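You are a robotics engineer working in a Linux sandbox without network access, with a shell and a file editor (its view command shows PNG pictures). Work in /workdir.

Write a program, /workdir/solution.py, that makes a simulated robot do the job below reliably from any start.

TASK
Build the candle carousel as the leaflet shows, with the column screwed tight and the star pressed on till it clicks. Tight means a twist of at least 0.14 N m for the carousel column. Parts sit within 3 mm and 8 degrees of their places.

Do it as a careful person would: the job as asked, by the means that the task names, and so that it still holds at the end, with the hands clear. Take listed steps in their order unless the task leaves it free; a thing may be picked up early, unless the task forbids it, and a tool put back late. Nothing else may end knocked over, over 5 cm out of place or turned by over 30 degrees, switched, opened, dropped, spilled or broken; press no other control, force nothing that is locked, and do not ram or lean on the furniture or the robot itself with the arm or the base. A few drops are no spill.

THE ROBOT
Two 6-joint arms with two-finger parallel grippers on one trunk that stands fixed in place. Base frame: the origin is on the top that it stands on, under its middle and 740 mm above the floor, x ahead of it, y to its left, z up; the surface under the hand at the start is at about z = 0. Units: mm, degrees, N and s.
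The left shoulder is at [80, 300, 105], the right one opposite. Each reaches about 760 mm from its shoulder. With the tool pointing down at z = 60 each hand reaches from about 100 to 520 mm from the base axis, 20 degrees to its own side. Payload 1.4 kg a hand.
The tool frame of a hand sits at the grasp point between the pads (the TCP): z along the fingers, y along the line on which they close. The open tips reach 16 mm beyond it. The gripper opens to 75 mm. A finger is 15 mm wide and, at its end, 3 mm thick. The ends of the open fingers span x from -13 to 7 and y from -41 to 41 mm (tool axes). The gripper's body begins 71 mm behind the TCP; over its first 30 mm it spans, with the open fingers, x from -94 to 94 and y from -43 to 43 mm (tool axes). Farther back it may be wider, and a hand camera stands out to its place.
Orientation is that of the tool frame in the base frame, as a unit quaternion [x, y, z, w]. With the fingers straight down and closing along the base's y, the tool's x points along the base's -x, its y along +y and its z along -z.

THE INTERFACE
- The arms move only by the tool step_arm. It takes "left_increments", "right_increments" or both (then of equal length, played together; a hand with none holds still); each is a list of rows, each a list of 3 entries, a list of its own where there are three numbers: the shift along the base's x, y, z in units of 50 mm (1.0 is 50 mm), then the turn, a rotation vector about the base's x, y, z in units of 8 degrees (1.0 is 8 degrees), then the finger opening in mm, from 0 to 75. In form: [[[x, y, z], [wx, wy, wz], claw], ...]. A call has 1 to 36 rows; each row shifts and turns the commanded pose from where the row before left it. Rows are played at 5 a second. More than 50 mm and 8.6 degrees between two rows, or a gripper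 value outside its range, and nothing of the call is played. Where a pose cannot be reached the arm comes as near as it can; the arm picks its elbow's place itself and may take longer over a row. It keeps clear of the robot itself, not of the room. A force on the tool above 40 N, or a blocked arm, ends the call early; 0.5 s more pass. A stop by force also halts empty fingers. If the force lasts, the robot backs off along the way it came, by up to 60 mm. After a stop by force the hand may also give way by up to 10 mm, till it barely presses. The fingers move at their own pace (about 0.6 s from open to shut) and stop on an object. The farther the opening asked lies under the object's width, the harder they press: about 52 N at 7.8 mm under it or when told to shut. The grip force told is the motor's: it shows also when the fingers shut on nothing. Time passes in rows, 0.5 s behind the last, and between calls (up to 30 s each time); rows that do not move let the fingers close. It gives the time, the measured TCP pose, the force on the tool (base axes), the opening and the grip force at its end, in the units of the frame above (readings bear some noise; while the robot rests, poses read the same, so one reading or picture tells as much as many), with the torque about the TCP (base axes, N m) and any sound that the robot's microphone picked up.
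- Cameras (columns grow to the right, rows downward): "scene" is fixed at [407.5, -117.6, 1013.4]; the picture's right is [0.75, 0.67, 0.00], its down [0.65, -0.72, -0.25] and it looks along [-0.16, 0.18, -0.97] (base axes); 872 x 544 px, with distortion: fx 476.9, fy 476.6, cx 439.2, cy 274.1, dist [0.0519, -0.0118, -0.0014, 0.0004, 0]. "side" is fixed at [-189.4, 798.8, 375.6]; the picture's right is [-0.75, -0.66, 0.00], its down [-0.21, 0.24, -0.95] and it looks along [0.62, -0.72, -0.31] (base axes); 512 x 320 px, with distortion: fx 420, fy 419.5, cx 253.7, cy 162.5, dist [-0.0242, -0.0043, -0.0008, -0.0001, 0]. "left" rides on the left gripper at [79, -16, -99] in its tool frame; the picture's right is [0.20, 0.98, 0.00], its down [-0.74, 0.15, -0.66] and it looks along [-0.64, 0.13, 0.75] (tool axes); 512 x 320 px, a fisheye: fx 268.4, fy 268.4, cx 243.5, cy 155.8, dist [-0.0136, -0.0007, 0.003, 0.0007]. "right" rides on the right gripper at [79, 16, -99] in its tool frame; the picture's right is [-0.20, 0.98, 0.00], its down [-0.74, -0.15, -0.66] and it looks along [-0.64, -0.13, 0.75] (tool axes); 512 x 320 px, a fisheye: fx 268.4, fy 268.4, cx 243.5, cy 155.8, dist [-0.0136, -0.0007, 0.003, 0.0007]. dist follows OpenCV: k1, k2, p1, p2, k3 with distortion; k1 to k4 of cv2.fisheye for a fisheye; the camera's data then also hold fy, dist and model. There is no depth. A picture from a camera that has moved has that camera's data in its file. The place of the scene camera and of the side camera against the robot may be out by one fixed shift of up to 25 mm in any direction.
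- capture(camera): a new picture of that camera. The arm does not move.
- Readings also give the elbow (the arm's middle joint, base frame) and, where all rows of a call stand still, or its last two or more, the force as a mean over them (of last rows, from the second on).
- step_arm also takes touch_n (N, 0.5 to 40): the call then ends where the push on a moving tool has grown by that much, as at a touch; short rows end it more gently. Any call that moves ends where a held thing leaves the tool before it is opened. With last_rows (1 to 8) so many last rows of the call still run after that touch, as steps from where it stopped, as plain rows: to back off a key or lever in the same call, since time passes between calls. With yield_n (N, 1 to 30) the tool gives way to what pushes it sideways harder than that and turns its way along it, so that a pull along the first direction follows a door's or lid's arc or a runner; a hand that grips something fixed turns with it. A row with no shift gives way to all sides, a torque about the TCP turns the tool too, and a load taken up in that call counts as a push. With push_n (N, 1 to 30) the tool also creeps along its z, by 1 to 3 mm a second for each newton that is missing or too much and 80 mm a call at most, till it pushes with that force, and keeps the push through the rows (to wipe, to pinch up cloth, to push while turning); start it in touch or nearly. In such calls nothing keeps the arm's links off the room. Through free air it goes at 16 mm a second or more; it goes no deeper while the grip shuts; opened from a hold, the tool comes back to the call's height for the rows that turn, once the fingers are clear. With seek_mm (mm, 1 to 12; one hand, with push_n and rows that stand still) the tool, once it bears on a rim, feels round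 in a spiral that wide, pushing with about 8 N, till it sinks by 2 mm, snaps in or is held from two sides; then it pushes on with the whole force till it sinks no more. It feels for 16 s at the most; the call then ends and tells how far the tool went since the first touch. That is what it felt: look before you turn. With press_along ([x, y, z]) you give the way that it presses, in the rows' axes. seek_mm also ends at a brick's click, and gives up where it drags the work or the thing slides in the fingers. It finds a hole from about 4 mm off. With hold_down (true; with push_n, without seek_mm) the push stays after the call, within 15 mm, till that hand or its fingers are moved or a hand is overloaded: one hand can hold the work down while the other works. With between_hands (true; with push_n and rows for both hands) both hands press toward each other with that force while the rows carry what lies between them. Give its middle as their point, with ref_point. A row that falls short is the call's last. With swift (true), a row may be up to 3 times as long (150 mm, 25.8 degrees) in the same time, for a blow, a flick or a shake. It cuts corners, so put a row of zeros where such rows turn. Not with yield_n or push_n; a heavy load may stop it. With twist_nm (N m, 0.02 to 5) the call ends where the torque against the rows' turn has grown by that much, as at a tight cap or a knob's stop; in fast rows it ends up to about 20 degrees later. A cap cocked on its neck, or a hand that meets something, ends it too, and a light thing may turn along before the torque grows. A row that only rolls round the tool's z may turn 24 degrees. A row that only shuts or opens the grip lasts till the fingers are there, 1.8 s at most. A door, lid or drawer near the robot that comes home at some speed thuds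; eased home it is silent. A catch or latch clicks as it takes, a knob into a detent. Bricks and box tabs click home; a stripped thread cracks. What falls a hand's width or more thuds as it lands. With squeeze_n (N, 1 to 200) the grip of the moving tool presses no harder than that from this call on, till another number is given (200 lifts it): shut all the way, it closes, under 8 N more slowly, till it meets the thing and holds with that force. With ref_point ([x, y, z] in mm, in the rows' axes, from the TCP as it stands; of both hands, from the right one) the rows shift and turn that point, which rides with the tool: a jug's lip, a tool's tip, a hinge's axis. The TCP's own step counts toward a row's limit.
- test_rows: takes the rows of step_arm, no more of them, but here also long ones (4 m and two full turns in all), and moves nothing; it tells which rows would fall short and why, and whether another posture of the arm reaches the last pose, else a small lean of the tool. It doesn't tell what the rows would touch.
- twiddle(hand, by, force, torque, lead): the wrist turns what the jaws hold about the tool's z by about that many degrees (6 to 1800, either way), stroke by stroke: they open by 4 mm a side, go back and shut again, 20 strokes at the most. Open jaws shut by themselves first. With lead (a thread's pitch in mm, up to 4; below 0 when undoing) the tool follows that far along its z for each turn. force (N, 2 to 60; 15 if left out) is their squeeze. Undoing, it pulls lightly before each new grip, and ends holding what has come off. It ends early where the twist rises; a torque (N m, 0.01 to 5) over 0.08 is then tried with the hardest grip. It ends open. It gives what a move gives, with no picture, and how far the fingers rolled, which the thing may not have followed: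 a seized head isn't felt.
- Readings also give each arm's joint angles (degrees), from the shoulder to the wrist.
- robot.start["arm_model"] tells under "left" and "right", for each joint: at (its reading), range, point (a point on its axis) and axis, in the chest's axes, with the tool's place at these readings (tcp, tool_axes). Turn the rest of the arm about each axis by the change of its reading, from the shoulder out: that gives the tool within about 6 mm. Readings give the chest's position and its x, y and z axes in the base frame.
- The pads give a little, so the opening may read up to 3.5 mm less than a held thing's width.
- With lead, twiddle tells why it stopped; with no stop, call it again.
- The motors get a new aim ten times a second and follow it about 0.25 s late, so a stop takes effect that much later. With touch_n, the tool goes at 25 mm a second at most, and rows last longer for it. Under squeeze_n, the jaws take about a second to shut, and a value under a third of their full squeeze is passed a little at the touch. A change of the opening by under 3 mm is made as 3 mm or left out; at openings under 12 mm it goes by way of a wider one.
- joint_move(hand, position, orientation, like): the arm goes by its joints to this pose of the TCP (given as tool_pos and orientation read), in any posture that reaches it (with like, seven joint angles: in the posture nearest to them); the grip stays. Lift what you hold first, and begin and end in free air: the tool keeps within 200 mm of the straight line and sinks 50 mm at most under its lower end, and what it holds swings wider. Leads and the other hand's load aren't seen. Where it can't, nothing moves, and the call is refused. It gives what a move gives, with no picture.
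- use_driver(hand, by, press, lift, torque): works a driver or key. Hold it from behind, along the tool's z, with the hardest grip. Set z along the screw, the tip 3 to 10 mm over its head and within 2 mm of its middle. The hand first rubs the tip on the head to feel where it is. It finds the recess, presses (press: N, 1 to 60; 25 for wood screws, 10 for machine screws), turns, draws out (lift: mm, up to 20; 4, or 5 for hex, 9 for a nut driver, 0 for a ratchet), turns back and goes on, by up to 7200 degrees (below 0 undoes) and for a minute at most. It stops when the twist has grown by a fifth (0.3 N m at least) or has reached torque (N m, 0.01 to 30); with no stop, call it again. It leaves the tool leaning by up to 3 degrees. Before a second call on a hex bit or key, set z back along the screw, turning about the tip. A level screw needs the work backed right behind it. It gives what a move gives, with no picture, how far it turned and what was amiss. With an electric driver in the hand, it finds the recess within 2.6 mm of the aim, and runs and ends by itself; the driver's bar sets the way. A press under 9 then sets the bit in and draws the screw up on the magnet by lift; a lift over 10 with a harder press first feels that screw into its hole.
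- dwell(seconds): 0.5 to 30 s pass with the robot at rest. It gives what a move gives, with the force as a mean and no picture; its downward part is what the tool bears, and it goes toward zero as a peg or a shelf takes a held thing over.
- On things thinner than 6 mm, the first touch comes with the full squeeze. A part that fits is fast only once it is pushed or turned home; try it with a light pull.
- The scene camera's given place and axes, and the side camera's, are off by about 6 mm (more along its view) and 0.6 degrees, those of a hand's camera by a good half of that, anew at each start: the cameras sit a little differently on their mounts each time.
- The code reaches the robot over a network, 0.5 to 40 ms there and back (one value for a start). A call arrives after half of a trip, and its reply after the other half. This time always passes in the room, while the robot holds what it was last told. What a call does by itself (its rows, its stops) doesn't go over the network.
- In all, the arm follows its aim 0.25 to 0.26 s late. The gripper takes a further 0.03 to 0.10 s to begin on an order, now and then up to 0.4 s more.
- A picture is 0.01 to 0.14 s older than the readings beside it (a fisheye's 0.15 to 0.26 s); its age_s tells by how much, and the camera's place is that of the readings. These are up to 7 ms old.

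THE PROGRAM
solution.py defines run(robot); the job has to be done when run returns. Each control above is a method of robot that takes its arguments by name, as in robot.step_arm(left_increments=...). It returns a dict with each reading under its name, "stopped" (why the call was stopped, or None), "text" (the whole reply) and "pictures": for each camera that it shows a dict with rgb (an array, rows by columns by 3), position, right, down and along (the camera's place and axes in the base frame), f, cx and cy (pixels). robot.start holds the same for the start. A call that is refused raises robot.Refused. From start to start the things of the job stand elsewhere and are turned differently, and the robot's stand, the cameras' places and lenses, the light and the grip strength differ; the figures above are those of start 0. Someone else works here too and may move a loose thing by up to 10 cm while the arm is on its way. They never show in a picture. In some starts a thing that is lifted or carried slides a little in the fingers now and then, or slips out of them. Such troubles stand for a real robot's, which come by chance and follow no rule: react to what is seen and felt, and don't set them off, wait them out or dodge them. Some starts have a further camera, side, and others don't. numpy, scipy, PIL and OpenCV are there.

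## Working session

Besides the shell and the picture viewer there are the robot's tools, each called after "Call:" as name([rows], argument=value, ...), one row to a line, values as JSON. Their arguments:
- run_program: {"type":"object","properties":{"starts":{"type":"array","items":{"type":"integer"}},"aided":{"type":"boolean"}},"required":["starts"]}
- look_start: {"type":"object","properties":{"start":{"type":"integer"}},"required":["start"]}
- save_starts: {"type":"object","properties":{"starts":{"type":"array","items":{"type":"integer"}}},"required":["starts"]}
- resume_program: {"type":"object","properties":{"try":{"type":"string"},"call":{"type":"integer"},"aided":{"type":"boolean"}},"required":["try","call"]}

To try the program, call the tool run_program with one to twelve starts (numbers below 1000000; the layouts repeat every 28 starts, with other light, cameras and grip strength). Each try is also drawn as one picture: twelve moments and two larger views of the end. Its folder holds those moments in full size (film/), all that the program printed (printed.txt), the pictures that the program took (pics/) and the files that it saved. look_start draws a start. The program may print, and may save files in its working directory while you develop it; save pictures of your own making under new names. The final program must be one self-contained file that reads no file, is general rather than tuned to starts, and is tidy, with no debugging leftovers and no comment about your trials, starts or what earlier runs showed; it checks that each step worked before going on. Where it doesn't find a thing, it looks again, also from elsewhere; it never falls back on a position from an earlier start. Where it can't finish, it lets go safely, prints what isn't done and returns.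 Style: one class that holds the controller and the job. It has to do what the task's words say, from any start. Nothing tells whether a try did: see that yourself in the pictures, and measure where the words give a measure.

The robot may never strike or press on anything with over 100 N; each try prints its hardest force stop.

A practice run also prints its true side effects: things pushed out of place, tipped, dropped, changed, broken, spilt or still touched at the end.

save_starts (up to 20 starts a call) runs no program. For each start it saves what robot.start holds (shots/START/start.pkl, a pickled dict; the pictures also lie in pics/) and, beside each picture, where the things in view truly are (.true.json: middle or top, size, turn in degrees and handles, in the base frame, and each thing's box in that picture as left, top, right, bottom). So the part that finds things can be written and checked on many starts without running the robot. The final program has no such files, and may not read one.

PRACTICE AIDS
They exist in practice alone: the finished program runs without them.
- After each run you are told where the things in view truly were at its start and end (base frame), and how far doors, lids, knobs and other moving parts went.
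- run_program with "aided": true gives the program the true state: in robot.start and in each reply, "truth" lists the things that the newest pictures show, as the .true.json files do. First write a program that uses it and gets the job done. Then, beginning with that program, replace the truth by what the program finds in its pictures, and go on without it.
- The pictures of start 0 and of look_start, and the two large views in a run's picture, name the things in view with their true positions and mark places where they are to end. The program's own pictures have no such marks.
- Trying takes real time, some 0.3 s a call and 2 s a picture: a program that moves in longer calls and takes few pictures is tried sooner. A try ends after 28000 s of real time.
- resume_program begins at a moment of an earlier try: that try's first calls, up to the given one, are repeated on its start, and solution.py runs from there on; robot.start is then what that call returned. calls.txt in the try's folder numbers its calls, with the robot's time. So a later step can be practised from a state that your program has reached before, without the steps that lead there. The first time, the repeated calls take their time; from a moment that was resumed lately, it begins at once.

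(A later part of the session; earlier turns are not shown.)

```bash
cd /workdir && cat src/a_*.py src/b_*.py
```

```text
"""Builds the candle carousel with two soft arms, guided by their cameras.

Every part has an edge model. One Kalman filter holds the poses of the parts, the mounts of the
cameras and the errors of the arms, and every picture updates it. One hand brings a part while the
other watches from the side, so that the part is lined up with its seat before it is lowered.
Units: mm, degrees, N.
"""
import re
from contextlib import suppress
from itertools import product
from types import SimpleNamespace as Record

import cv2
import numpy as np
from scipy.sparse.csgraph import dijkstra
from scipy.spatial import ConvexHull, cKDTree
from scipy.spatial.transform import Rotation

RAD = np.pi / 180
UP = np.array([0.0, 0.0, 1.0])


# ---------------------------------------------------------------- rigid motions

def rot(vector):
    """Rotation matrices of rotation vectors."""
    vector = np.asarray(vector, float) * RAD
    if vector.ndim == 1:
        return cv2.Rodrigues(vector)[0]
    return Rotation.from_rotvec(vector.reshape(-1, 3)).as_matrix().reshape(vector.shape + (3,))


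def rotvec(R):
    return Rotation.from_matrix(R).as_rotvec() / RAD


def frame(position=(0, 0, 0), R=np.eye(3)):
    position = np.asarray(position, float)
    T = np.zeros(np.broadcast_shapes(position.shape[:-1], R.shape[:-2]) + (4, 4))
    T[..., :3, :3], T[..., :3, 3], T[..., 3, 3] = R, position, 1
    return T


def turn(angles, axis=UP):
    """Frames turned about an axis through the origin."""
    return frame(R=rot(np.multiply.outer(np.asarray(angles, float), axis)))


def inv(T):
    R = np.swapaxes(T[..., :3, :3], -1, -2)
    return frame(-(R @ T[..., :3, 3:])[..., 0], R)


def carry(T, points):
    """Points of a frame (or of several), given in its parent."""
    points = np.asarray(points, float)
    moved = np.atleast_2d(points) @ np.swapaxes(T[..., :3, :3], -1, -2) + T[..., None, :3, 3]
    return moved[..., 0, :] if points.ndim == 1 else moved


def nudge(T, change):
    """A frame shifted, and turned about its own origin, in its parent's axes."""
    return frame(T[:3, 3] + change[:3], rot(change[3:]) @ T[:3, :3])


def norm(v):
    return np.linalg.norm(v, axis=-1)


def unit(v):
    return v / np.maximum(norm(v), 1e-9)[..., None]


def skew(v):
    return np.array([[0, -v[2], v[1]], [v[2], 0, -v[0]], [-v[1], v[0], 0]])


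def angle(axis, a, b):
    """The angle from a to b about an axis."""
    return np.arctan2(np.cross(a, b) @ axis, np.sum(a * b, -1) - (a @ axis) * (b @ axis)) / RAD


def swing(a, b):
    """The least rotation that turns the direction a into b."""
    normal = np.cross(a, b)
    return rot(unit(normal) * np.arctan2(norm(normal), a @ b) / RAD)


def wrap(angles, period=360):
    return (angles + period / 2) % period - period / 2


def spread(counts):
    """For items cut into so many pieces: each piece's item and its place in it, from 0 to 1."""
    counts = np.maximum(counts, 1).astype(int)
    item = np.repeat(np.arange(len(counts)), counts)
    return item, (np.arange(len(item)) - (np.cumsum(counts) - counts)[item] + 0.5) / counts[item]


def grid(*axes):
    return np.stack(np.meshgrid(*axes, indexing="ij"), -1).reshape(-1, len(axes)).astype(float)


# ---------------------------------------------------------------- shapes and their edges

def shape(lathes=(), plates=(), blocks=(), lines=()):
    """A body of upright turned profiles (x, y, [(r, z), ...]) and plates (outline, thickness).

    Blocks (clouds of corners) only hide what is behind them, and lines (a, b) are only seen.
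    """
    cones, rings, skin = [], [], []
    lines, blocks = [(a, b, (0, 0, 0)) for a, b in lines], list(blocks)
    for x, y, profile in lathes:
        P = np.array(profile, float)
        normals = unit(np.diff(P, axis=0))[:, ::-1] * [1, -1]
        cones += [[x, y, *a, *b, *n] for a, b, n in zip(P, P[1:], normals)]
        corners = unit(np.vstack([normals[:1], normals]) + np.vstack([normals, normals[-1:]]))
        rings += [[x, y, *p, *n] for p, n in zip(P, corners) if p[0] > 0]
        i, t = spread(norm(np.diff(P, axis=0)) / 7 + 0.5)
        r, z = np.vstack([P, P[i] + t[:, None] * (P[i + 1] - P[i])]).T
        i, t = spread(r + 3)
        skin.append(np.c_[x + r[i] * np.cos(2 * np.pi * t), y + r[i] * np.sin(2 * np.pi * t), z[i]])
    for outline, thick in plates:
        P, thick = np.array(outline, float), np.array(thick, float)
        middle = P.mean(0)
        for a, b in zip(P, np.roll(P, -1, 0)):
            out = unit(np.cross(b - a, thick))
            out *= np.sign(out @ (a - middle))
            lines.append((a + thick, b + thick, unit(out + unit(thick))))
            if norm(thick) > 2:
                lines += [(a, b, unit(out - unit(thick))), (a, a + thick, unit(a - middle))]
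            corners = np.array([a, b, middle] if len(P) == 10 else P)
            if len(P) == 10 or (a == P[0]).all():
                blocks.append(np.vstack([corners, corners + thick]))
    lines = np.array(lines, float).reshape(-1, 3, 3)
    i, t = spread(norm(lines[:, 1] - lines[:, 0]) / 7 + 1)
    skin = np.vstack(skin + [lines[:, 0], lines[i, 0] + t[:, None] * (lines[i, 1] - lines[i, 0])])
    bounds = np.vstack([skin] + blocks)
    middle = (bounds.min(0) + bounds.max(0)) / 2
    return Record(cones=np.reshape(cones, (-1, 8)), rings=np.reshape(rings, (-1, 6)), lines=lines,
                  hulls=[np.unique(ConvexHull(b).equations.round(5), axis=0) for b in blocks],
                  skin=skin, middle=middle, radius=norm(bounds - middle).max())


def hidden(body, eye, points):
    """Which points the body hides from the eye (all in the body's frame)."""
    ray = points - eye
    along = np.clip(ray @ (body.middle - eye) / np.sum(ray * ray, 1), 0, 1)
    near = norm(eye + along[:, None] * ray - body.middle) < body.radius
    if not near.any():
        return near
    ray, hit = ray[near], False
    if len(body.cones):
        x, y, r0, z0, r1, z1 = body.cones[:, :6].T
        rise = np.where(abs(z1 - z0) < 0.02, 0.02, z1 - z0)
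        slope = (r1 - r0) / rise
        ex, ey, k0, k1 = eye[0] - x, eye[1] - y, r0 + slope * (eye[2] - z0), slope * ray[:, 2:]
        a = ray[:, :1] ** 2 + ray[:, 1:2] ** 2 - k1 ** 2 + 1e-9
        b = ex * ray[:, :1] + ey * ray[:, 1:2] - k0 * k1
        square = b * b - a * (ex ** 2 + ey ** 2 - k0 ** 2)
        root = np.sqrt(np.maximum(square, 0))
        for t in ((-b - root) / a, (-b + root) / a):
            u = (eye[2] + t * ray[:, 2:] - z0) / rise
            hit = hit | ((square > 0) & (t > 0) & (t < 1) & (u >= 0) & (u <= 1)).any(1)
    for planes in body.hulls:
        speed = ray @ planes[:, :3].T + 1e-9
        t = -(planes[:, :3] @ eye + planes[:, 3]) / speed
        enter, leave = np.where(speed < 0, t, 0).max(1), np.where(speed > 0, t, 1).min(1)
        hit = hit | (np.maximum(enter, 0) < np.minimum(leave, 1))
    near[near] = hit
    return near


def outline(body, eye, step):
    """Points, tangents and outward normals of the body's creases and of its contour from the eye."""
    edges = []
    if len(body.rings):
        i, t = spread(np.maximum(2 * np.pi * body.rings[:, 2] / step, 4))
        x, y, r, z, nr, nz = body.rings[i].T
        c, s = np.cos(2 * np.pi * t), np.sin(2 * np.pi * t)
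        edges.append(([x + r * c, y + r * s, z], [-s, c, 0 * s], [nr * c, nr * s, nz]))
        x, y, r0, z0, r1, z1, nr, nz = body.cones[body.cones[:, 6] > 0.01].T
        ex, ey, dr, dz = eye[0] - x, eye[1] - y, r1 - r0, z1 - z0
        graze = (nr * r0 - nz * (eye[2] - z0)) / nr / (np.hypot(ex, ey) + 1e-6)
        seen = np.flatnonzero(abs(graze) < 1)
        i, t = spread(np.round(np.hypot(dr, dz)[seen] / step))
        i = seen[i]
        for side in (-1, 1):
            bearing = np.arctan2(ey, ex)[i] + side * np.arccos(graze[i])
            c, s, r = np.cos(bearing), np.sin(bearing), r0[i] + t * dr[i]
            edges.append(([x[i] + r * c, y[i] + r * s, z0[i] + t * dz[i]],
                          [dr[i] * c, dr[i] * s, dz[i]], [nr[i] * c, nr[i] * s, nz[i]]))
    if len(body.lines):
        a, b, normal = body.lines.transpose(1, 0, 2)
        i, t = spread(np.round(norm(b - a) / step))
        edges.append(((a[i] + t[:, None] * (b - a)[i]).T, (b - a)[i].T, normal[i].T))
    points, tangents, normals = np.concatenate(edges, axis=2).transpose(0, 2, 1)
    return points, unit(tangents), normals


# ---------------------------------------------------------------- pictures

def project(picture, points):
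    """The pixels of points given in the camera's frame."""
    x, y, z = np.moveaxis(points, -1, 0)
    k = picture["dist"]
    if picture["model"] == "fisheye":
        r = np.hypot(x, y) + 1e-9
        t = np.arctan2(r, z)
        t2 = np.minimum(t * t, 2)
        scale = t * (1 + t2 * (k[0] + t2 * (k[1] + t2 * (k[2] + t2 * k[3])))) / r
        a, b = x * scale, y * scale
    else:
        x, y = x / np.maximum(z, 1), y / np.maximum(z, 1)
        r2 = np.minimum(x * x + y * y, 2)
        scale = 1 + r2 * (k[0] + r2 * (k[1] + r2 * k[4]))
        a = x * scale + 2 * k[2] * x * y + k[3] * (r2 + 2 * x * x)
        b = y * scale + 2 * k[3] * x * y + k[2] * (r2 + 2 * y * y)
    return np.stack([picture["f"] * a + picture["cx"], picture["fy"] * b + picture["cy"]], -1)


def inside(picture, pixels, border=4):
    return ((pixels > border) & (pixels < np.array(picture["rgb"].shape[1::-1]) - border - 1)).all(-1)


def match(image, pixels, normals, reach):
    """For each edge point: how far along its normal the likeliest edge lies, and how clear it is."""
    offsets = np.arange(-np.ceil(2.5 * reach + 1), np.ceil(2.5 * reach + 1) + 0.1, 0.5)
    strip = 0
    for side in (-1, 0, 1):
        spots = (pixels + side * normals[:, ::-1] * [1, -1])[:, None] + offsets[:, None] * normals[:, None]
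        strip = strip + cv2.remap(image, spots.astype(np.float32), None, cv2.INTER_LINEAR,
                                  borderMode=cv2.BORDER_REPLICATE) / 3
    slope = norm(strip[:, 3:] - strip[:, :-3])
    a, b, c = slope[:, :-2], slope[:, 1:-1], slope[:, 2:]
    peak = (b >= a) & (b > c)
    place = offsets[2:-3] + 0.25 + 0.25 * (a - c) / np.minimum(a - 2 * b + c, -1e-6) * peak
    clear = peak * b * b / (b * b + 20 ** 2)
    best = np.arange(len(b)), (clear * b ** 0.3 * np.exp(-0.5 * (place / reach) ** 2)).argmax(1)
    return place[best], clear[best] * np.exp(-0.25 * (place[best] / reach) ** 2)


def edge_maps(image):
    """How clearly each pixel lies on an edge, for twelve directions of its normal."""
    gx, gy = (cv2.Sobel(image, cv2.CV_32F, *order, scale=1 / 8) for order in ((1, 0), (0, 1)))
    xx, yy, xy = (gx * gx).sum(2), (gy * gy).sum(2), (gx * gy).sum(2)
    maps = []
    for direction in np.arange(12) * np.pi / 12:
        c, s = float(np.cos(direction)), float(np.sin(direction))
        across = c * c * xx + s * s * yy + 2 * c * s * xy
        maps.append(cv2.GaussianBlur((across / (xx + yy + 1e-3)) ** 5 * across / (across + 64), (0, 0), 1.3))
    return np.array(maps)


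def paints(rgb):
    """Which pixels have the colour of which material; brass is told from wood by the picture's own wood."""
    hue, tint, light = cv2.split(cv2.cvtColor(cv2.GaussianBlur(rgb.astype(np.float32) / 255, (0, 0), 0.7), cv2.COLOR_RGB2HSV))
    blue = (abs(hue - 220) < 28) & (tint > 0.25) & (light > 0.12)
    warm = (abs(hue - 40) < 25) & (tint > 0.25) & (light > 0.15)
    dull = warm & (tint < 0.62)
    yellower, deeper = (hue - np.median(hue[dull]), tint - np.median(tint[dull])) if dull.any() else (hue, tint)
    wood = (yellower < 6) & (abs(deeper - 0.03) < 0.19) | (yellower < -1) & (deeper < 0.33)
    wood &= cv2.morphologyEx(blue.astype(np.uint8), cv2.MORPH_CLOSE, np.ones((31, 31))) == 0
    pale = (tint < 0.25) * np.clip(light * 2.5, 0, 1)
    return {"blue": blue * 1.0, "silver": pale, "paper": np.maximum(pale * light, warm & ~wood),
            "brass": np.maximum(warm * np.where(wood, 0.15, 1), pale * np.clip(5 * light - 3.7, 0, 0.8)),
            "green": (abs(hue - 150) < 35) * (tint > 0.2) * 1.0, "red": (abs(wrap(hue + 3)) < 13) * (tint > 0.55) * 1.0}


def sample(image, pixels, beyond):
    """The image's values at pixels, and a given value beyond its border."""
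    u, v = np.moveaxis(pixels + 1.5, -1, 0).astype(int)
    return np.pad(image, 1, constant_values=beyond)[v.clip(0, len(image) + 1), u.clip(0, image.shape[1] + 1)]


def peaks(ratings, places, count, apart):
    """The indices of the best ratings whose places lie apart."""
    ratings, found = ratings.copy(), []
    while len(found) < count and np.isfinite(ratings).any():
        found.append(ratings.argmax())
        ratings[norm(places - places[found[-1]]) < apart] = -np.inf
    return found


# ---------------------------------------------------------------- the arms

def chain(arm, q):
    """How far each of the six links has moved from its place at zero angles."""
    q = np.asarray(q, float)[..., None, None] * RAD
    R = np.eye(3) + np.sin(q) * arm.skews + (1 - np.cos(q)) * arm.skews @ arm.skews
    links = frame(arm.points - (R @ arm.points[..., None])[..., 0], R)
    for i in range(1, 6):
        links[..., i, :, :] = links[..., i - 1, :, :] @ links[..., i, :, :]
    return links


def forward(arm, q):
    """The tool's pose, and a point on each joint's axis and its direction."""
    links = chain(arm, q)
    R = links[..., :3, :3]
    return (links[..., 5, :, :] @ arm.tool, (R @ arm.points[..., None])[..., 0] + links[..., :3, 3],
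            (R @ arm.axes[..., None])[..., 0])


def inverse(arm, T):
    """The joint angles of tool poses, elbow up; the elbow's is out of range where they are too far."""
    P, A = arm.points, arm.axes

    def turned(joint, angles, v):
        return (rot(angles[..., None] * A[joint]) @ v[..., None])[..., 0]

    centre = P[5] + A[5] * ((P[4] - P[5]) @ A[5])
    motion = T @ inv(arm.tool)
    wrist = carry(motion, centre) - P[0]
    q0 = angle(A[0], np.array([1.0, 0, 0]), wrist)
    roll = turned(0, -q0, motion[..., :3, :3] @ A[5])
    q4 = np.arccos(np.clip(roll @ A[5], -1, 1)) / RAD
    pitch = angle(A[1], turned(4, q4, A[5]), roll)
    span = turned(0, -q0, wrist) + P[0] - P[1] - turned(1, pitch, centre - P[3])
    upper, lower = P[2] - P[1], P[3] - P[2]
    cosine = (norm(span) ** 2 - upper @ upper - lower @ lower) / (2 * norm(upper) * norm(lower))
    q2 = np.arccos(np.clip(cosine, -1, 1)) / RAD - angle(A[1], upper, lower)
    q1 = angle(A[1], upper + turned(2, q2, lower), span)
    across = turned(4, -q4, turned(1, -pitch, turned(0, -q0, motion[..., :3, :3] @ A[4])))
    return np.stack([q0, q1, np.where(cosine < 0.95, q2, -90), wrap(pitch - q1 - q2), q4,
                     angle(A[5], A[4], across)], -1)


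def jacobian(arm, q, point):
    """How a point riding with the tool shifts and turns for one degree of each joint."""
    _, points, axes = forward(arm, q)
    return np.vstack([np.cross(axes, point - points).T * RAD, axes.T])


def loads(arm, q):
    """Roughly the torques (N m) that the arm's weight puts on its joints."""
    tool, points, axes = forward(arm, q)
    masses = ((1, 1.3, points[..., 1:3, :].mean(-2)), (2, 1.0, points[..., 2:4, :].mean(-2)),
              (3, 0.5, points[..., 4, :]), (5, 0.9, carry(tool, (-40, 0, -110))))
    return sum((np.arange(6) <= link) * np.sum(np.cross(UP, at[..., None, :] - points) * axes, -1) * mass / 102
               for link, mass, at in masses)


def arm_from(model, chest):
    """An arm's geometry at zero angles, in the base frame."""
    real = [0, 1, 3, 4, 5, 6]
    u, _, v = np.linalg.svd(np.transpose(model["tool_axes"]))
    axes = unit(np.array(model["axis"])[real])
    arm = Record(points=np.array(model["point"])[real] + chest, axes=axes,
                 skews=np.array([skew(a) for a in axes]), tool=frame(np.add(model["tcp"], chest), u @ v))
    tool, points, axes = forward(arm, -np.array(model["at"])[real])
    return Record(points=points, axes=axes, skews=np.array([skew(a) for a in axes]), tool=tool,
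                  limits=np.minimum(np.array(model["range"], float)[real].T, (180, 180, 154, 180, 180, 180)))


# ---------------------------------------------------------------- the hand

FINGER_EDGES = (((5.2, 0.42, 16.37), (6.44, 2.53, 14.89), (6.67, 7.37, -12.56), (6.74, 24.85, -54.47),
                 (6.51, 24.97, -61.84), (6.1, 4.5, -61.61)),
                ((4.98, 0.56, 16.05), (6.5, 2.47, 14.92), (6.24, 7.46, -11.51), (6.06, 23.16, -48.85),
                 (4.49, 24.98, -62.42)))
FINGER_BACKS = (((-9.49, 0.07, 13.43), (-53.83, 2.3, -45)), ((-6.83, 0.3, 14.69), (-56.31, 2.09, -45)))
FINGER_BALLS = np.array([(x, y, z, r) for xs, y, z, r in (
    ((3, -4), 1.5, 12.5, 3.8), ((1.5, -10), 2.5, 3, 5.5), ((0, -10, -20), 3.5, -8, 7), ((-2, -16, -31), 6, -22, 9),
    ((-4, -24, -44), 9, -38, 12), ((-7, -30, -52, -72), 12, -60, 15)) for x in xs])
PALM_BALLS = np.array([(x, y, -88, 24) for x in (-74, -44, -14) for y in (-27, 0, 27)]
                      + [(-44, 0, -125, 35), (-44, 0, -166, 36)])
CAMERA_BALLS = np.array([(82, 16, -102, 14), (58, 14, -106, 8), (38, 12, -108, 8), (18, 10, -110, 8)])
MOUNTS = {"left": frame((79, -16.25, -99.7), rot((-34.33, -27.97, 74.69))),
          "right": frame((78.8, 16.25, -98.8), rot((-29.51, -36.21, 96.8)))}
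PAD = np.array([0.0, 0.0, 12.0])
FRICTION = np.array([0.3, 0.75, 0.65, 0.6, 0.4, 0.4])
STIFFNESS = np.array([1.4, 1.4, 1.4, 0.175, 0.175, 0.175])  # N m a degree
SCATTER = np.array([0.15, 0.22, 0.28, 0.22, 0.16, 0.16])
BACKLASH = np.array([0.17, 0.09, 0.1, 0.12, 0.15, 0.15])


def gripper(side, opening):
    """The fingers and the palm, with the edges that the hand's own camera sees of them."""
    lines, blocks = [], [grid((-94, 8), (-48, 48), (-61, -101)), grid((-76, -12), (-32, 32), (-101, -200))]
    for sign, edge, back in zip((side, -side), FINGER_EDGES, FINGER_BACKS):
        def placed(points):
            return (np.array(points) + (0, opening / 2, 0)) * (1, sign, 1)
        lines += zip(placed(edge), placed(edge[1:]))
        if sign != side or opening > 44:
            lines += zip(placed([edge[0], back[0]]), placed(back))
        waist = grid((7.5, -31), (-0.7, 8.5), (-12,))
        blocks += [placed(np.vstack([waist, grid((7.5, -9.5), (-0.7, 3.5), (17,))])),
                   placed(np.vstack([waist, grid((7.5, -82), (0, 26), (-72,)), grid((7.5, -62), (26,), (-50,))]))]
    return shape(blocks=blocks, lines=lines)


def pointing(azimuth, tilt):
    """The tool pointing down, then tilted forward, then turned to an azimuth."""
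    return turn(azimuth) @ turn(180 - np.asarray(tilt), (0, 1, 0))


# ---------------------------------------------------------------- the things

def polar(radius, bearing):
    return radius * np.cos(bearing * RAD), radius * np.sin(bearing * RAD)


def tube(outer, height):
    return 0, 0, [(4.3, 0), (outer, 0), (outer, height), (4.3, height), (4.3, 0)]


def slab(x, y, thick):
    return [(-x, -y, 0), (x, -y, 0), (x, y, 0), (-x, y, 0)], (0, 0, thick)


def vane(bearing):
    R = rot((0, 0, bearing)) @ rot((25, 0, 0))
    corners = np.array([(9, -3, 0), (56, -13, 0), (62, 0, 0), (56, 13, 0), (9, 3, 0)])
    return corners @ R.T + (0, 0, 6.6), 0.8 * R[:, 2]


def kind(paint, body, period=15, hold=None, width=None, rests=(0,)):
    """period: the turn after which it looks the same (15 for round things); hold: the lowest height that a
    finger may take; width: between the pads; rests: the tilts in which it can lie, the likeliest first."""
    return Record(paint=paint, body=body, period=period, hold=hold, width=width, rests=rests)


def unspun(kind, T, like):
    """The pose T of a thing, turned about its own axis as near to another pose as its symmetry allows."""
    spin = angle(T[:3, 2], T[:3, 0], like[:3, 0])
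    return T @ turn(spin if kind.period == 15 else spin - wrap(spin, kind.period))


CUPS = [polar(62, bearing) for bearing in (45, 135, 225, 315)]
STAR = shape([(0, 0, [(4, 0), (9, 0), (9, 14), (3.6, 23), (0, 23)])],
             [([(x, -2.2, 30.7 + z) for k in range(10) for z, x in [polar(7.6 if k % 2 else 17.3, 36 * k)]], (0, 4.4, 0))])
MAT = [(np.sign(x) * 376 + x, np.sign(y) * 126 + y, 0)
       for x, y in (polar(24, corner + part) for corner in (0, 90, 180, 270) for part in (1, 30, 60, 89))]
CLEAR, FAINT = 0.4, 0.3  # shares of a thing's edges that are seen where it is
DITHER = 1.3 * np.array([(0, 0), (0, 0), (-1, 0), (1, 0), (0, 1), (0, -1), (-2, 0), (2, 0), (-1, 1), (-1, -1), (1, 1), (1, -1)])
HOLES = (-66, -22, 22, 66)
NOWHERE = frame((0, 0, -9000))
KINDS = {
    "mat": kind("blue", shape(plates=[(np.add(MAT, (0, 0, 7.5)), (0, 0, 0.5))]), 180),
    "dish": kind("brass", shape(
        [(0, 0, [(0, 0), (79.6, 0), (86.1, 13.2), (82.9, 13.2), (79, 8.1), (18, 8.1), (15, 14.1), (3.9, 14.1),
                 (3.9, 25), (2.9, 26), (0, 26)])]
        + [(x, y, [(11.4, 8.2), (11.4, 26.2), (9.6, 26.2), (8, 23.9), (8, 8.1)]) for x, y in CUPS]), 90),
    "leaflet": kind("paper", shape(plates=[([(-210, -96, 0), (210, -96, 0), (210, 59, 265), (-210, 59, 265)], (0, -0.5, 0.3))]), 360),
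    "rack": kind("brass", shape(
        [(x, 0, [(14, 4.4), (14, 20), (9.8, 20), (9.8, 4.4)]) for x in HOLES], [slab(85, 24, 4.4)]), 180),
    "candle": kind("red", shape(
        [(0, 0, [(0, 0), (7.5, 0), (7.5, 68), (2.5, 76), (0, 76)])]), hold=46, width=15, rests=(0, 90)),
    "wheel": kind("brass", shape([tube(10, 24)], [vane(45 * k) for k in range(8)]), 45, hold=12, width=20),
    "yoke": kind("brass", shape(
        [tube(11, 20)] + [(x, 0, [(4.7, 3.1), (4.7, 17.7), (2.1, 17.7), (2.1, 27.7), (0.8, 29), (0, 29)]) for x in (-50, 50)],
        [slab(56, 6, 3.1)]), 180, hold=6.5, width=22, rests=(0, 90)),
    "column": kind("brass", shape(
        [(0, 0, [(0, 0), (14, 0), (14, 14), (7.7, 22.7), (7.7, 49.7), (12.5, 56.3), (12.5, 87.5), (8.7, 95.6),
                 (8.7, 100), (3.8, 100), (3.8, 176.3), (2.2, 178), (0, 178)])]), hold=72, width=25, rests=(0, 91)),
    "star": kind("brass", STAR, 180, hold=-6, width=18, rests=(100, 0)),
    "star by its faces": kind("brass", STAR, 180, hold=25.5, width=6, rests=(100, 0)),
    "bell": kind("silver", shape(
        [(0, 0, [(0, 0), (19, 0), (15.2, 9.5), (7, 14), (7, 24), (2.5, 24), (2.5, 5)])]), hold=15, width=14, rests=(0, 117)),
    "collar": kind("green", shape([tube(9, 22)]), hold=7, width=18, rests=(0, 90)),
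}
TILTS = np.array([-114.0, -102, -90, -78, -66, -20, -10, 0, 10, 20, 28, 35, 42, 50, 58, 66, 74, 82, 90, 98, 106, 114])


def grips(kind):
    """Tool poses in a part's frame, with the pads on its axis, by tilt and by azimuth."""
    drop = np.maximum(6.5 * np.sin(TILTS * RAD), -7.5 * np.sin(TILTS * RAD)) + 4 * np.cos(TILTS * RAD)
    return (frame(np.outer(kind.hold + drop, UP))[:, None] @ pointing(np.arange(0, 360, 15)[None], TILTS[:, None])
            @ frame(-PAD))


def fitting(kind):
    """Which grips have room for the hand round the part, and let the fingers shut on its hold alone."""
    finger = FINGER_BALLS + (0, kind.width / 2 + 9, 0, 0)
    balls = np.vstack([finger, finger * (1, -1, 1, 1), PALM_BALLS])
    room = (cKDTree(kind.body.skin).query(carry(grips(kind), balls[:, :3]))[0] - balls[:, 3]).min(-1)
    x, y, z = np.moveaxis(carry(inv(grips(kind)), kind.body.skin), -1, 0)
    caught = (abs(abs(y) - kind.width / 2 - 5.7) < 5) & (z < 16) & (x < 6.5) & (x > 0.78 * z - 20)
    return (room > 1.5) & ~caught.any(-1)


def seat_on(host, poses, entry, mouth=0.0, tilts=(-20, 25, 90), costs=0.0):
    """Where a part belongs on its host: any of some poses, each at a cost.

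    entry: how far it is lowered from the first touch; mouth: how high in the part that touch is;
    tilts: the least, the best and the greatest of the hand.
    """
    poses = np.reshape(poses, (-1, 4, 4))
    tilt_costs = np.where((TILTS >= tilts[0]) & (TILTS <= tilts[2]), ((TILTS - tilts[1]) / 35) ** 2, np.inf)
    return Record(host=host, poses=poses, costs=costs + np.zeros(len(poses)), tilt_costs=tilt_costs,
                  entry=entry, mouth=mouth, above=entry + mouth + 13)
```

```bash
cd /workdir && cat src/c_*.py
```

```text
class CarouselBuilder:
    """The controller and the job."""

    def __init__(self, robot):
        self.robot = robot
        self.covariance = np.zeros((0, 0))
        self.things, self.fastened = [], []
        self.clicks, self.troubles, self.dice = 0, 0, np.random.default_rng(0)
        self.hands = self.left, self.right = self.add_hand("left"), self.add_hand("right")
        self.read(robot.start)
        for hand in self.hands:
            hand.aim = forward(hand.arm, hand.q)[0]
        picture = robot.start["pictures"]["scene"]
        u, _, v = np.linalg.svd(np.transpose([picture["right"], picture["down"], picture["along"]]))
        self.scene = self.add_node("scene", None, frame(picture["position"], u @ v), (15, 15, 15, 0.6, 0.6, 0.6))
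        self.mat, self.dish, self.leaflet, self.rack = map(self.add_thing, ("mat", "dish", "leaflet", "rack"))
        self.candles = [self.add_thing("candle", self.rack, frame((x, 0, 4.6))) for x in HOLES]
        self.wheel, self.star, self.collar, *self.bells, self.yoke, self.column = map(
            self.add_thing, ("wheel", "star", "collar", "bell", "bell", "yoke", "column"))

    # ------------------------------------------------------------ what is believed

    def add_states(self, spreads):
        count = len(self.covariance)
        self.covariance = np.pad(self.covariance, (0, len(spreads)))
        slots = np.arange(count, len(self.covariance))
        self.covariance[slots, slots] = np.square(spreads)
        return slots

    def add_node(self, name, parent, local, spreads, kind=None):
        """A frame that hangs on a parent frame, with an uncertain pose."""
        return Record(name=name, parent=parent, local=local, slots=self.add_states(spreads), kind=kind, arm=None)

    def add_hand(self, name):
        """An arm: its base and tool frames, and its joints' offsets, sag and backlash are uncertain."""
        start = self.robot.start
        arm = arm_from(start["arm_model"][name], np.array(start["chest position"]))
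        base = self.add_node(name + " base", None, np.eye(4), np.ones(6))
        self.loosen(base, (3, 3, 3, 0.4, 0.4, 0.4), arm.points[0], afresh=True)
        hand = self.add_node(name + " hand", base, np.eye(4), (1, 1, 1, 1, 1, 1))
        hand.arm, hand.side, hand.sign = arm, name, np.sign(arm.points[0, 1])
        hand.errors = np.zeros((3, 6))
        hand.error_slots = self.add_states(np.r_[np.full(6, 2.0), np.full(6, 0.25), BACKLASH])
        hand.eye = self.add_node(name, hand, MOUNTS[name], (4, 4, 4, 0.35, 0.35, 0.35))
        hand.lag = np.c_[np.zeros((6, 2)), FRICTION]
        hand.lag_doubt = np.tile(np.diag(np.square((0.5, 0.15, 0.15))), (6, 1, 1))
        hand.q, hand.held, hand.opening, hand.refused = None, None, 75.0, []
        return hand

    def add_thing(self, kind, parent=None, local=NOWHERE):
        """lost: its place is not known; seat: where it is to be mounted."""
        number = sum(thing.kind is KINDS[kind] for thing in self.things)
        thing = self.add_node(f"{kind} {number + 1}" if number else kind, parent, local, (1, 1, 0.3, 1, 1, 1), KINDS[kind])
        thing.lost, thing.seat, thing.attempts, thing.misses = parent is None, None, 0, 0
        self.things.append(thing)
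        return thing

    def loosen(self, node, spreads, pivot=None, afresh=False):
        """Adds to the uncertainty of a node's pose, turning about a pivot in its parent's frame."""
        lever = np.eye(6)
        if pivot is not None:
            lever[:3, 3:] = skew(pivot - node.local[:3, 3]) * RAD
        if afresh:
            self.covariance[node.slots] = self.covariance[:, node.slots] = 0
        self.covariance[np.ix_(node.slots, node.slots)] += lever * np.square(spreads) @ lever.T

    def locate(self, node, change):
        """A node's pose after a change of the state, and the twist that each state gives it."""
        if node is None:
            return np.eye(4), np.zeros((6, len(change)))
        T, twists = self.locate(node.parent, change)
        if node.arm:
            offset, sag, play = node.errors + change[node.error_slots].reshape(3, 6)
            tool, points, axes = forward(node.arm, node.q + offset + sag * node.loads + play)
            axes = axes @ T[:3, :3].T
            joints = np.vstack([np.cross(carry(T, points), axes).T * RAD, axes.T])
            twists[:, node.error_slots] = np.hstack([joints, joints * node.loads, joints])
            T = T @ tool
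        R = T[:3, :3]
        T = T @ nudge(node.local, change[node.slots])
        twists[:3, node.slots[:3]] = twists[3:, node.slots[3:]] = R
        twists[:3, node.slots[3:]] = skew(T[:3, 3]) @ R * RAD
        return T, twists

    def pose(self, node):
        return self.locate(node, np.zeros(len(self.covariance)))[0]

    def attach(self, thing, parent, pose):
        thing.parent, thing.local = parent, inv(self.pose(parent)) @ pose

    def rides_on(self, thing, node):
        return thing is not None and (thing is node or self.rides_on(thing.parent, node))

    def read(self, reply):
        """Takes over the arms' readings. A joint that has moved may have taken up its backlash anew."""
        for hand in self.hands:
            q = np.delete(reply[hand.side + "_joint angles"], 2)
            tool = forward(hand.arm, q)[0]
            R = Rotation.from_quat(reply[hand.side + "_orientation"]).as_matrix()
            miss = np.r_[reply[hand.side + "_tool_pos"] - tool[:3, 3], rotvec(R @ tool[:3, :3].T)]
            J = jacobian(hand.arm, q, tool[:3, 3])
            q = q + np.linalg.solve(J.T @ J + 3 * np.eye(6), J.T @ miss)
            if hand.q is not None:
                kept, slots = np.exp(-abs(q - hand.q) / 1.0), hand.error_slots[12:]
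                hand.errors[2] *= kept
                self.covariance[slots] *= kept[:, None]
                self.covariance[:, slots] *= kept
                self.covariance[slots, slots] += (1 - kept ** 2) * BACKLASH ** 2
            hand.q, hand.loads = q, loads(hand.arm, q)
            hand.gap, hand.force = reply[hand.side + "_opening"], np.array(reply[hand.side + "_contact_force"])
            hand.torque = np.array(reply[hand.side + "_torque"])
        return reply

    # ------------------------------------------------------------ seeing

    def view(self, eye, picture=None):
        picture = picture or self.robot.capture(camera=eye.name)["pictures"][eye.name]
        image = cv2.GaussianBlur(255 * (picture["rgb"].astype(np.float32) / 255) ** 0.8, (0, 0), 0.6)
        return Record(eye=eye, picture=picture, image=image, maps=None, open=np.ones(image.shape[:2], bool),
                      grippers={hand.name: gripper(-hand.sign, hand.gap) for hand in self.hands})

    def screens(self, view, change):
        """The bodies that can hide others, each with its node and pose."""
        return [(node, node.kind.body if node.kind else view.grippers[node.name], self.locate(node, change)[0])
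                for node in [*self.hands, *self.things]
                if node is not self.mat and (node.kind or view.eye is not self.scene)]

    def edges(self, view, camera, node, T, screens, spacing=3.0):
        """The points and tangents of a node's edges that the camera should see when it is at T."""
        body = node.kind.body if node.kind else view.grippers[node.name]
        eye = carry(inv(T), camera[:3, 3])
        distance = max(norm(eye - body.middle), 60)
        points, tangents, normals = outline(body, eye, spacing * distance / view.picture["f"])
        local = carry(inv(camera) @ T, points)
        pixels = project(view.picture, local)
        seen = inside(view.picture, pixels) & sample(view.open, pixels, False) & (local[:, 2] > 0.45 * norm(local))
        probes = points + 0.12 * normals
        for other, screen, at in [(None, body, T)] + [s for s in screens if s[0] is not node] if node.kind else []:
            M = inv(at) @ T
            seen[seen] = ~hidden(screen, carry(M, eye), carry(M, probes[seen]))
        return carry(T, points[seen]), tangents[seen] @ T[:3, :3].T

    @staticmethod
    def imaged(view, camera, points, tangents):
        """The pixels and normals of edge points, and how the pixels follow the points."""
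        local = carry(inv(camera), points)
        pixels = project(view.picture, local[:, None] + np.vstack([np.zeros(3), 0.01 * camera[:3, :3]]))
        flow = (pixels[:, 1:] - pixels[:, :1]) / 0.01
        return pixels[:, 0], unit(np.einsum("nk,nkj->nj", tangents, flow))[:, ::-1] * [1, -1], flow

    def refine(self, views, nodes, change=None, reach=6.0, rounds=6):
        """Fits the state to the edges in the views; it changes nothing."""
        prior = np.linalg.inv(self.covariance)
        change = np.zeros(len(prior)) if change is None else change.copy()
        edges, reaches = {}, {}
        for step in range(rounds):
            information, pull, tally = prior.copy(), -prior @ change, {node.name: np.zeros(2) for node in nodes}
            placed = {node.name: self.locate(node, change) for node in nodes}
            for view in views:
                camera, camera_twists = self.locate(view.eye, change)
                screens = self.screens(view, change) if step in (0, rounds - 3) else None
                for node in nodes:
                    key, (T, twists) = (view.eye.name, node.name), placed[node.name]
                    if screens is not None:
                        points, tangents = self.edges(view, camera, node, T, screens)
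                        edges[key] = carry(inv(T), points), tangents @ T[:3, :3]
                    if len(edges[key][0]) < 6:
                        continue
                    points, twists = carry(T, edges[key][0]), twists - camera_twists
                    pixels, normals, flow = self.imaged(view, camera, points, edges[key][1] @ T[:3, :3].T)
                    slope = np.einsum("nkj,nj->nk", flow, normals)
                    J = np.c_[slope, np.cross(points, slope) * RAD]
                    doubt = np.sqrt(np.mean(np.sum(J @ (twists @ self.covariance @ twists.T) * J, 1)))
                    within = reaches.setdefault(key, np.clip(2 * doubt, 1.5, reach)) ** max(1 - step / (rounds - 2), 0)
                    offset, clear = match(view.image, pixels, normals, within)
                    weight = clear / (1 + (offset / 0.6 / within) ** 2) / (1.2 * within ** 2) / (1 + clear.sum() / 150)
                    information += twists.T @ (J.T * weight @ J) @ twists
                    pull += twists.T @ (J.T @ (weight * offset))
                    tally[node.name] += clear @ (abs(offset) < 0.9), len(offset)
            change += np.linalg.solve(information, pull)
        return Record(change=change, information=information, surprise=change @ prior @ change,
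                      scores={name: hits / max(count, 20) for name, (hits, count) in tally.items()},
                      counts={name: count for name, (_, count) in tally.items()})

    def accept(self, fit):
        for hand in self.hands:
            hand.errors += fit.change[hand.error_slots].reshape(3, 6)
        for node in [self.scene, *self.things] + [n for hand in self.hands for n in (hand, hand.parent, hand.eye)]:
            node.local = nudge(node.local, fit.change[node.slots])
        covariance = np.linalg.inv(fit.information)
        self.covariance = (covariance + covariance.T) / 2

    def scan(self, view, node, T, changes, pivot=None, screens=()):
        """How well the picture's edges bear out each small change of a node's pose T."""
        if view.maps is None:
            view.maps = edge_maps(view.image)
        camera = self.pose(view.eye)
        points, tangents = self.edges(view, camera, node, T, screens)
        if len(points) < 12:
            return np.zeros(len(changes))
        chosen = np.linspace(0, len(points) - 1, min(len(points), 90)).astype(int)
        pixels, normals, flow = self.imaged(view, camera, points[chosen], tangents[chosen])
        levers = points[chosen] - (T[:3, 3] if pivot is None else pivot)
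        flow = np.concatenate([flow, np.cross(levers[:, :, None], flow, axis=1) * RAD], 1).astype(np.float32)
        u, v = ((changes.astype(np.float32) @ flow[..., k].T + (pixels[:, k] + 0.5).astype(np.float32)).astype(np.int32)
                for k in (0, 1))
        direction = np.round(np.arctan2(normals[:, 1], normals[:, 0]) / np.pi * 12).astype(int) % 12
        _, height, width = view.maps.shape
        return view.maps[direction, v.clip(0, height - 1), u.clip(0, width - 1)].mean(1)

    def regain(self, views, node, spreads, pivot, axes=np.eye(3)):
        """Searches round a node's pose, turning it about a pivot of its own, and returns the best fit."""
        dice, still = np.random.default_rng(0), np.zeros(len(self.covariance))
        screens, poses = [self.screens(view, still) for view in views], [self.pose(node)]
        for count, scale, kept in ((40000, 1, 8), (4000, 0.3, 5), (2000, 0.1, 3)):
            rated = []
            for T in poses:
                changes = ((dice.normal(size=(count, 6)) * spreads * scale).reshape(-1, 3) @ axes.T).reshape(-1, 6)
                changes[0], at = 0, carry(T, pivot)
                ratings = sum(self.scan(view, node, T, changes, at, hiding) for view, hiding in zip(views, screens))
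                rated += [(ratings[i], nudge(frame(at), changes[i]) @ frame(-at) @ T)
                          for i in peaks(ratings, changes, kept if scale == 1 else 1, 7)]
            poses = [T for _, T in sorted(rated, key=lambda entry: -entry[0])[:kept]]
        fits = []
        for moved in inv(self.pose(node.parent)) @ np.array(poses + [self.pose(node)]):
            moved = unspun(node.kind, moved, node.local)
            change = still.copy()
            change[node.slots] = np.r_[moved[:3, 3] - node.local[:3, 3], rotvec(moved[:3, :3] @ node.local[:3, :3].T)]
            fits.append(self.refine(views, [node], change, 3.0, 7))
        return max(fits, key=lambda fit: fit.scores[node.name])

    def observe(self, views, *wanted):
        """Updates the state from the wanted things and those around them; tells which wanted ones are amiss.

        The last one has to be in view; the others count only if they are.
        """
        eyes = np.array([self.pose(view.eye)[:3, 3] for view in views])
        nodes = list(wanted)
        for thing in self.things:
            near = norm(eyes - self.pose(thing)[:3, 3]).min() < 380
            if thing not in wanted and (near or thing is self.mat) and thing is not self.leaflet and not thing.lost:
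                nodes.append(thing)
            if thing.parent is None:
                self.loosen(thing, (0.1, 0.1, 0.01, 0.01, 0.01, 0.05))
        fit = self.refine(views, nodes)
        built = [node.name for node in nodes if self.rides_on(node, self.dish) and node is not wanted[-1]]
        firm = sum((fit.scores[name] - 0.36) * fit.counts[name] for name in built) > 0
        seen = [node for node in nodes if fit.scores[node.name] > (0.2 if firm and node.name in built else CLEAR)]
        amiss = [node for node in wanted if node not in seen and (fit.counts[node.name] > 60 or node is wanted[-1])]
        if any(fit.counts[node.name] for node in nodes if node not in seen):
            fit = self.refine(views, seen, fit.change, 2.0, 4)
        self.accept(fit)
        return amiss
```

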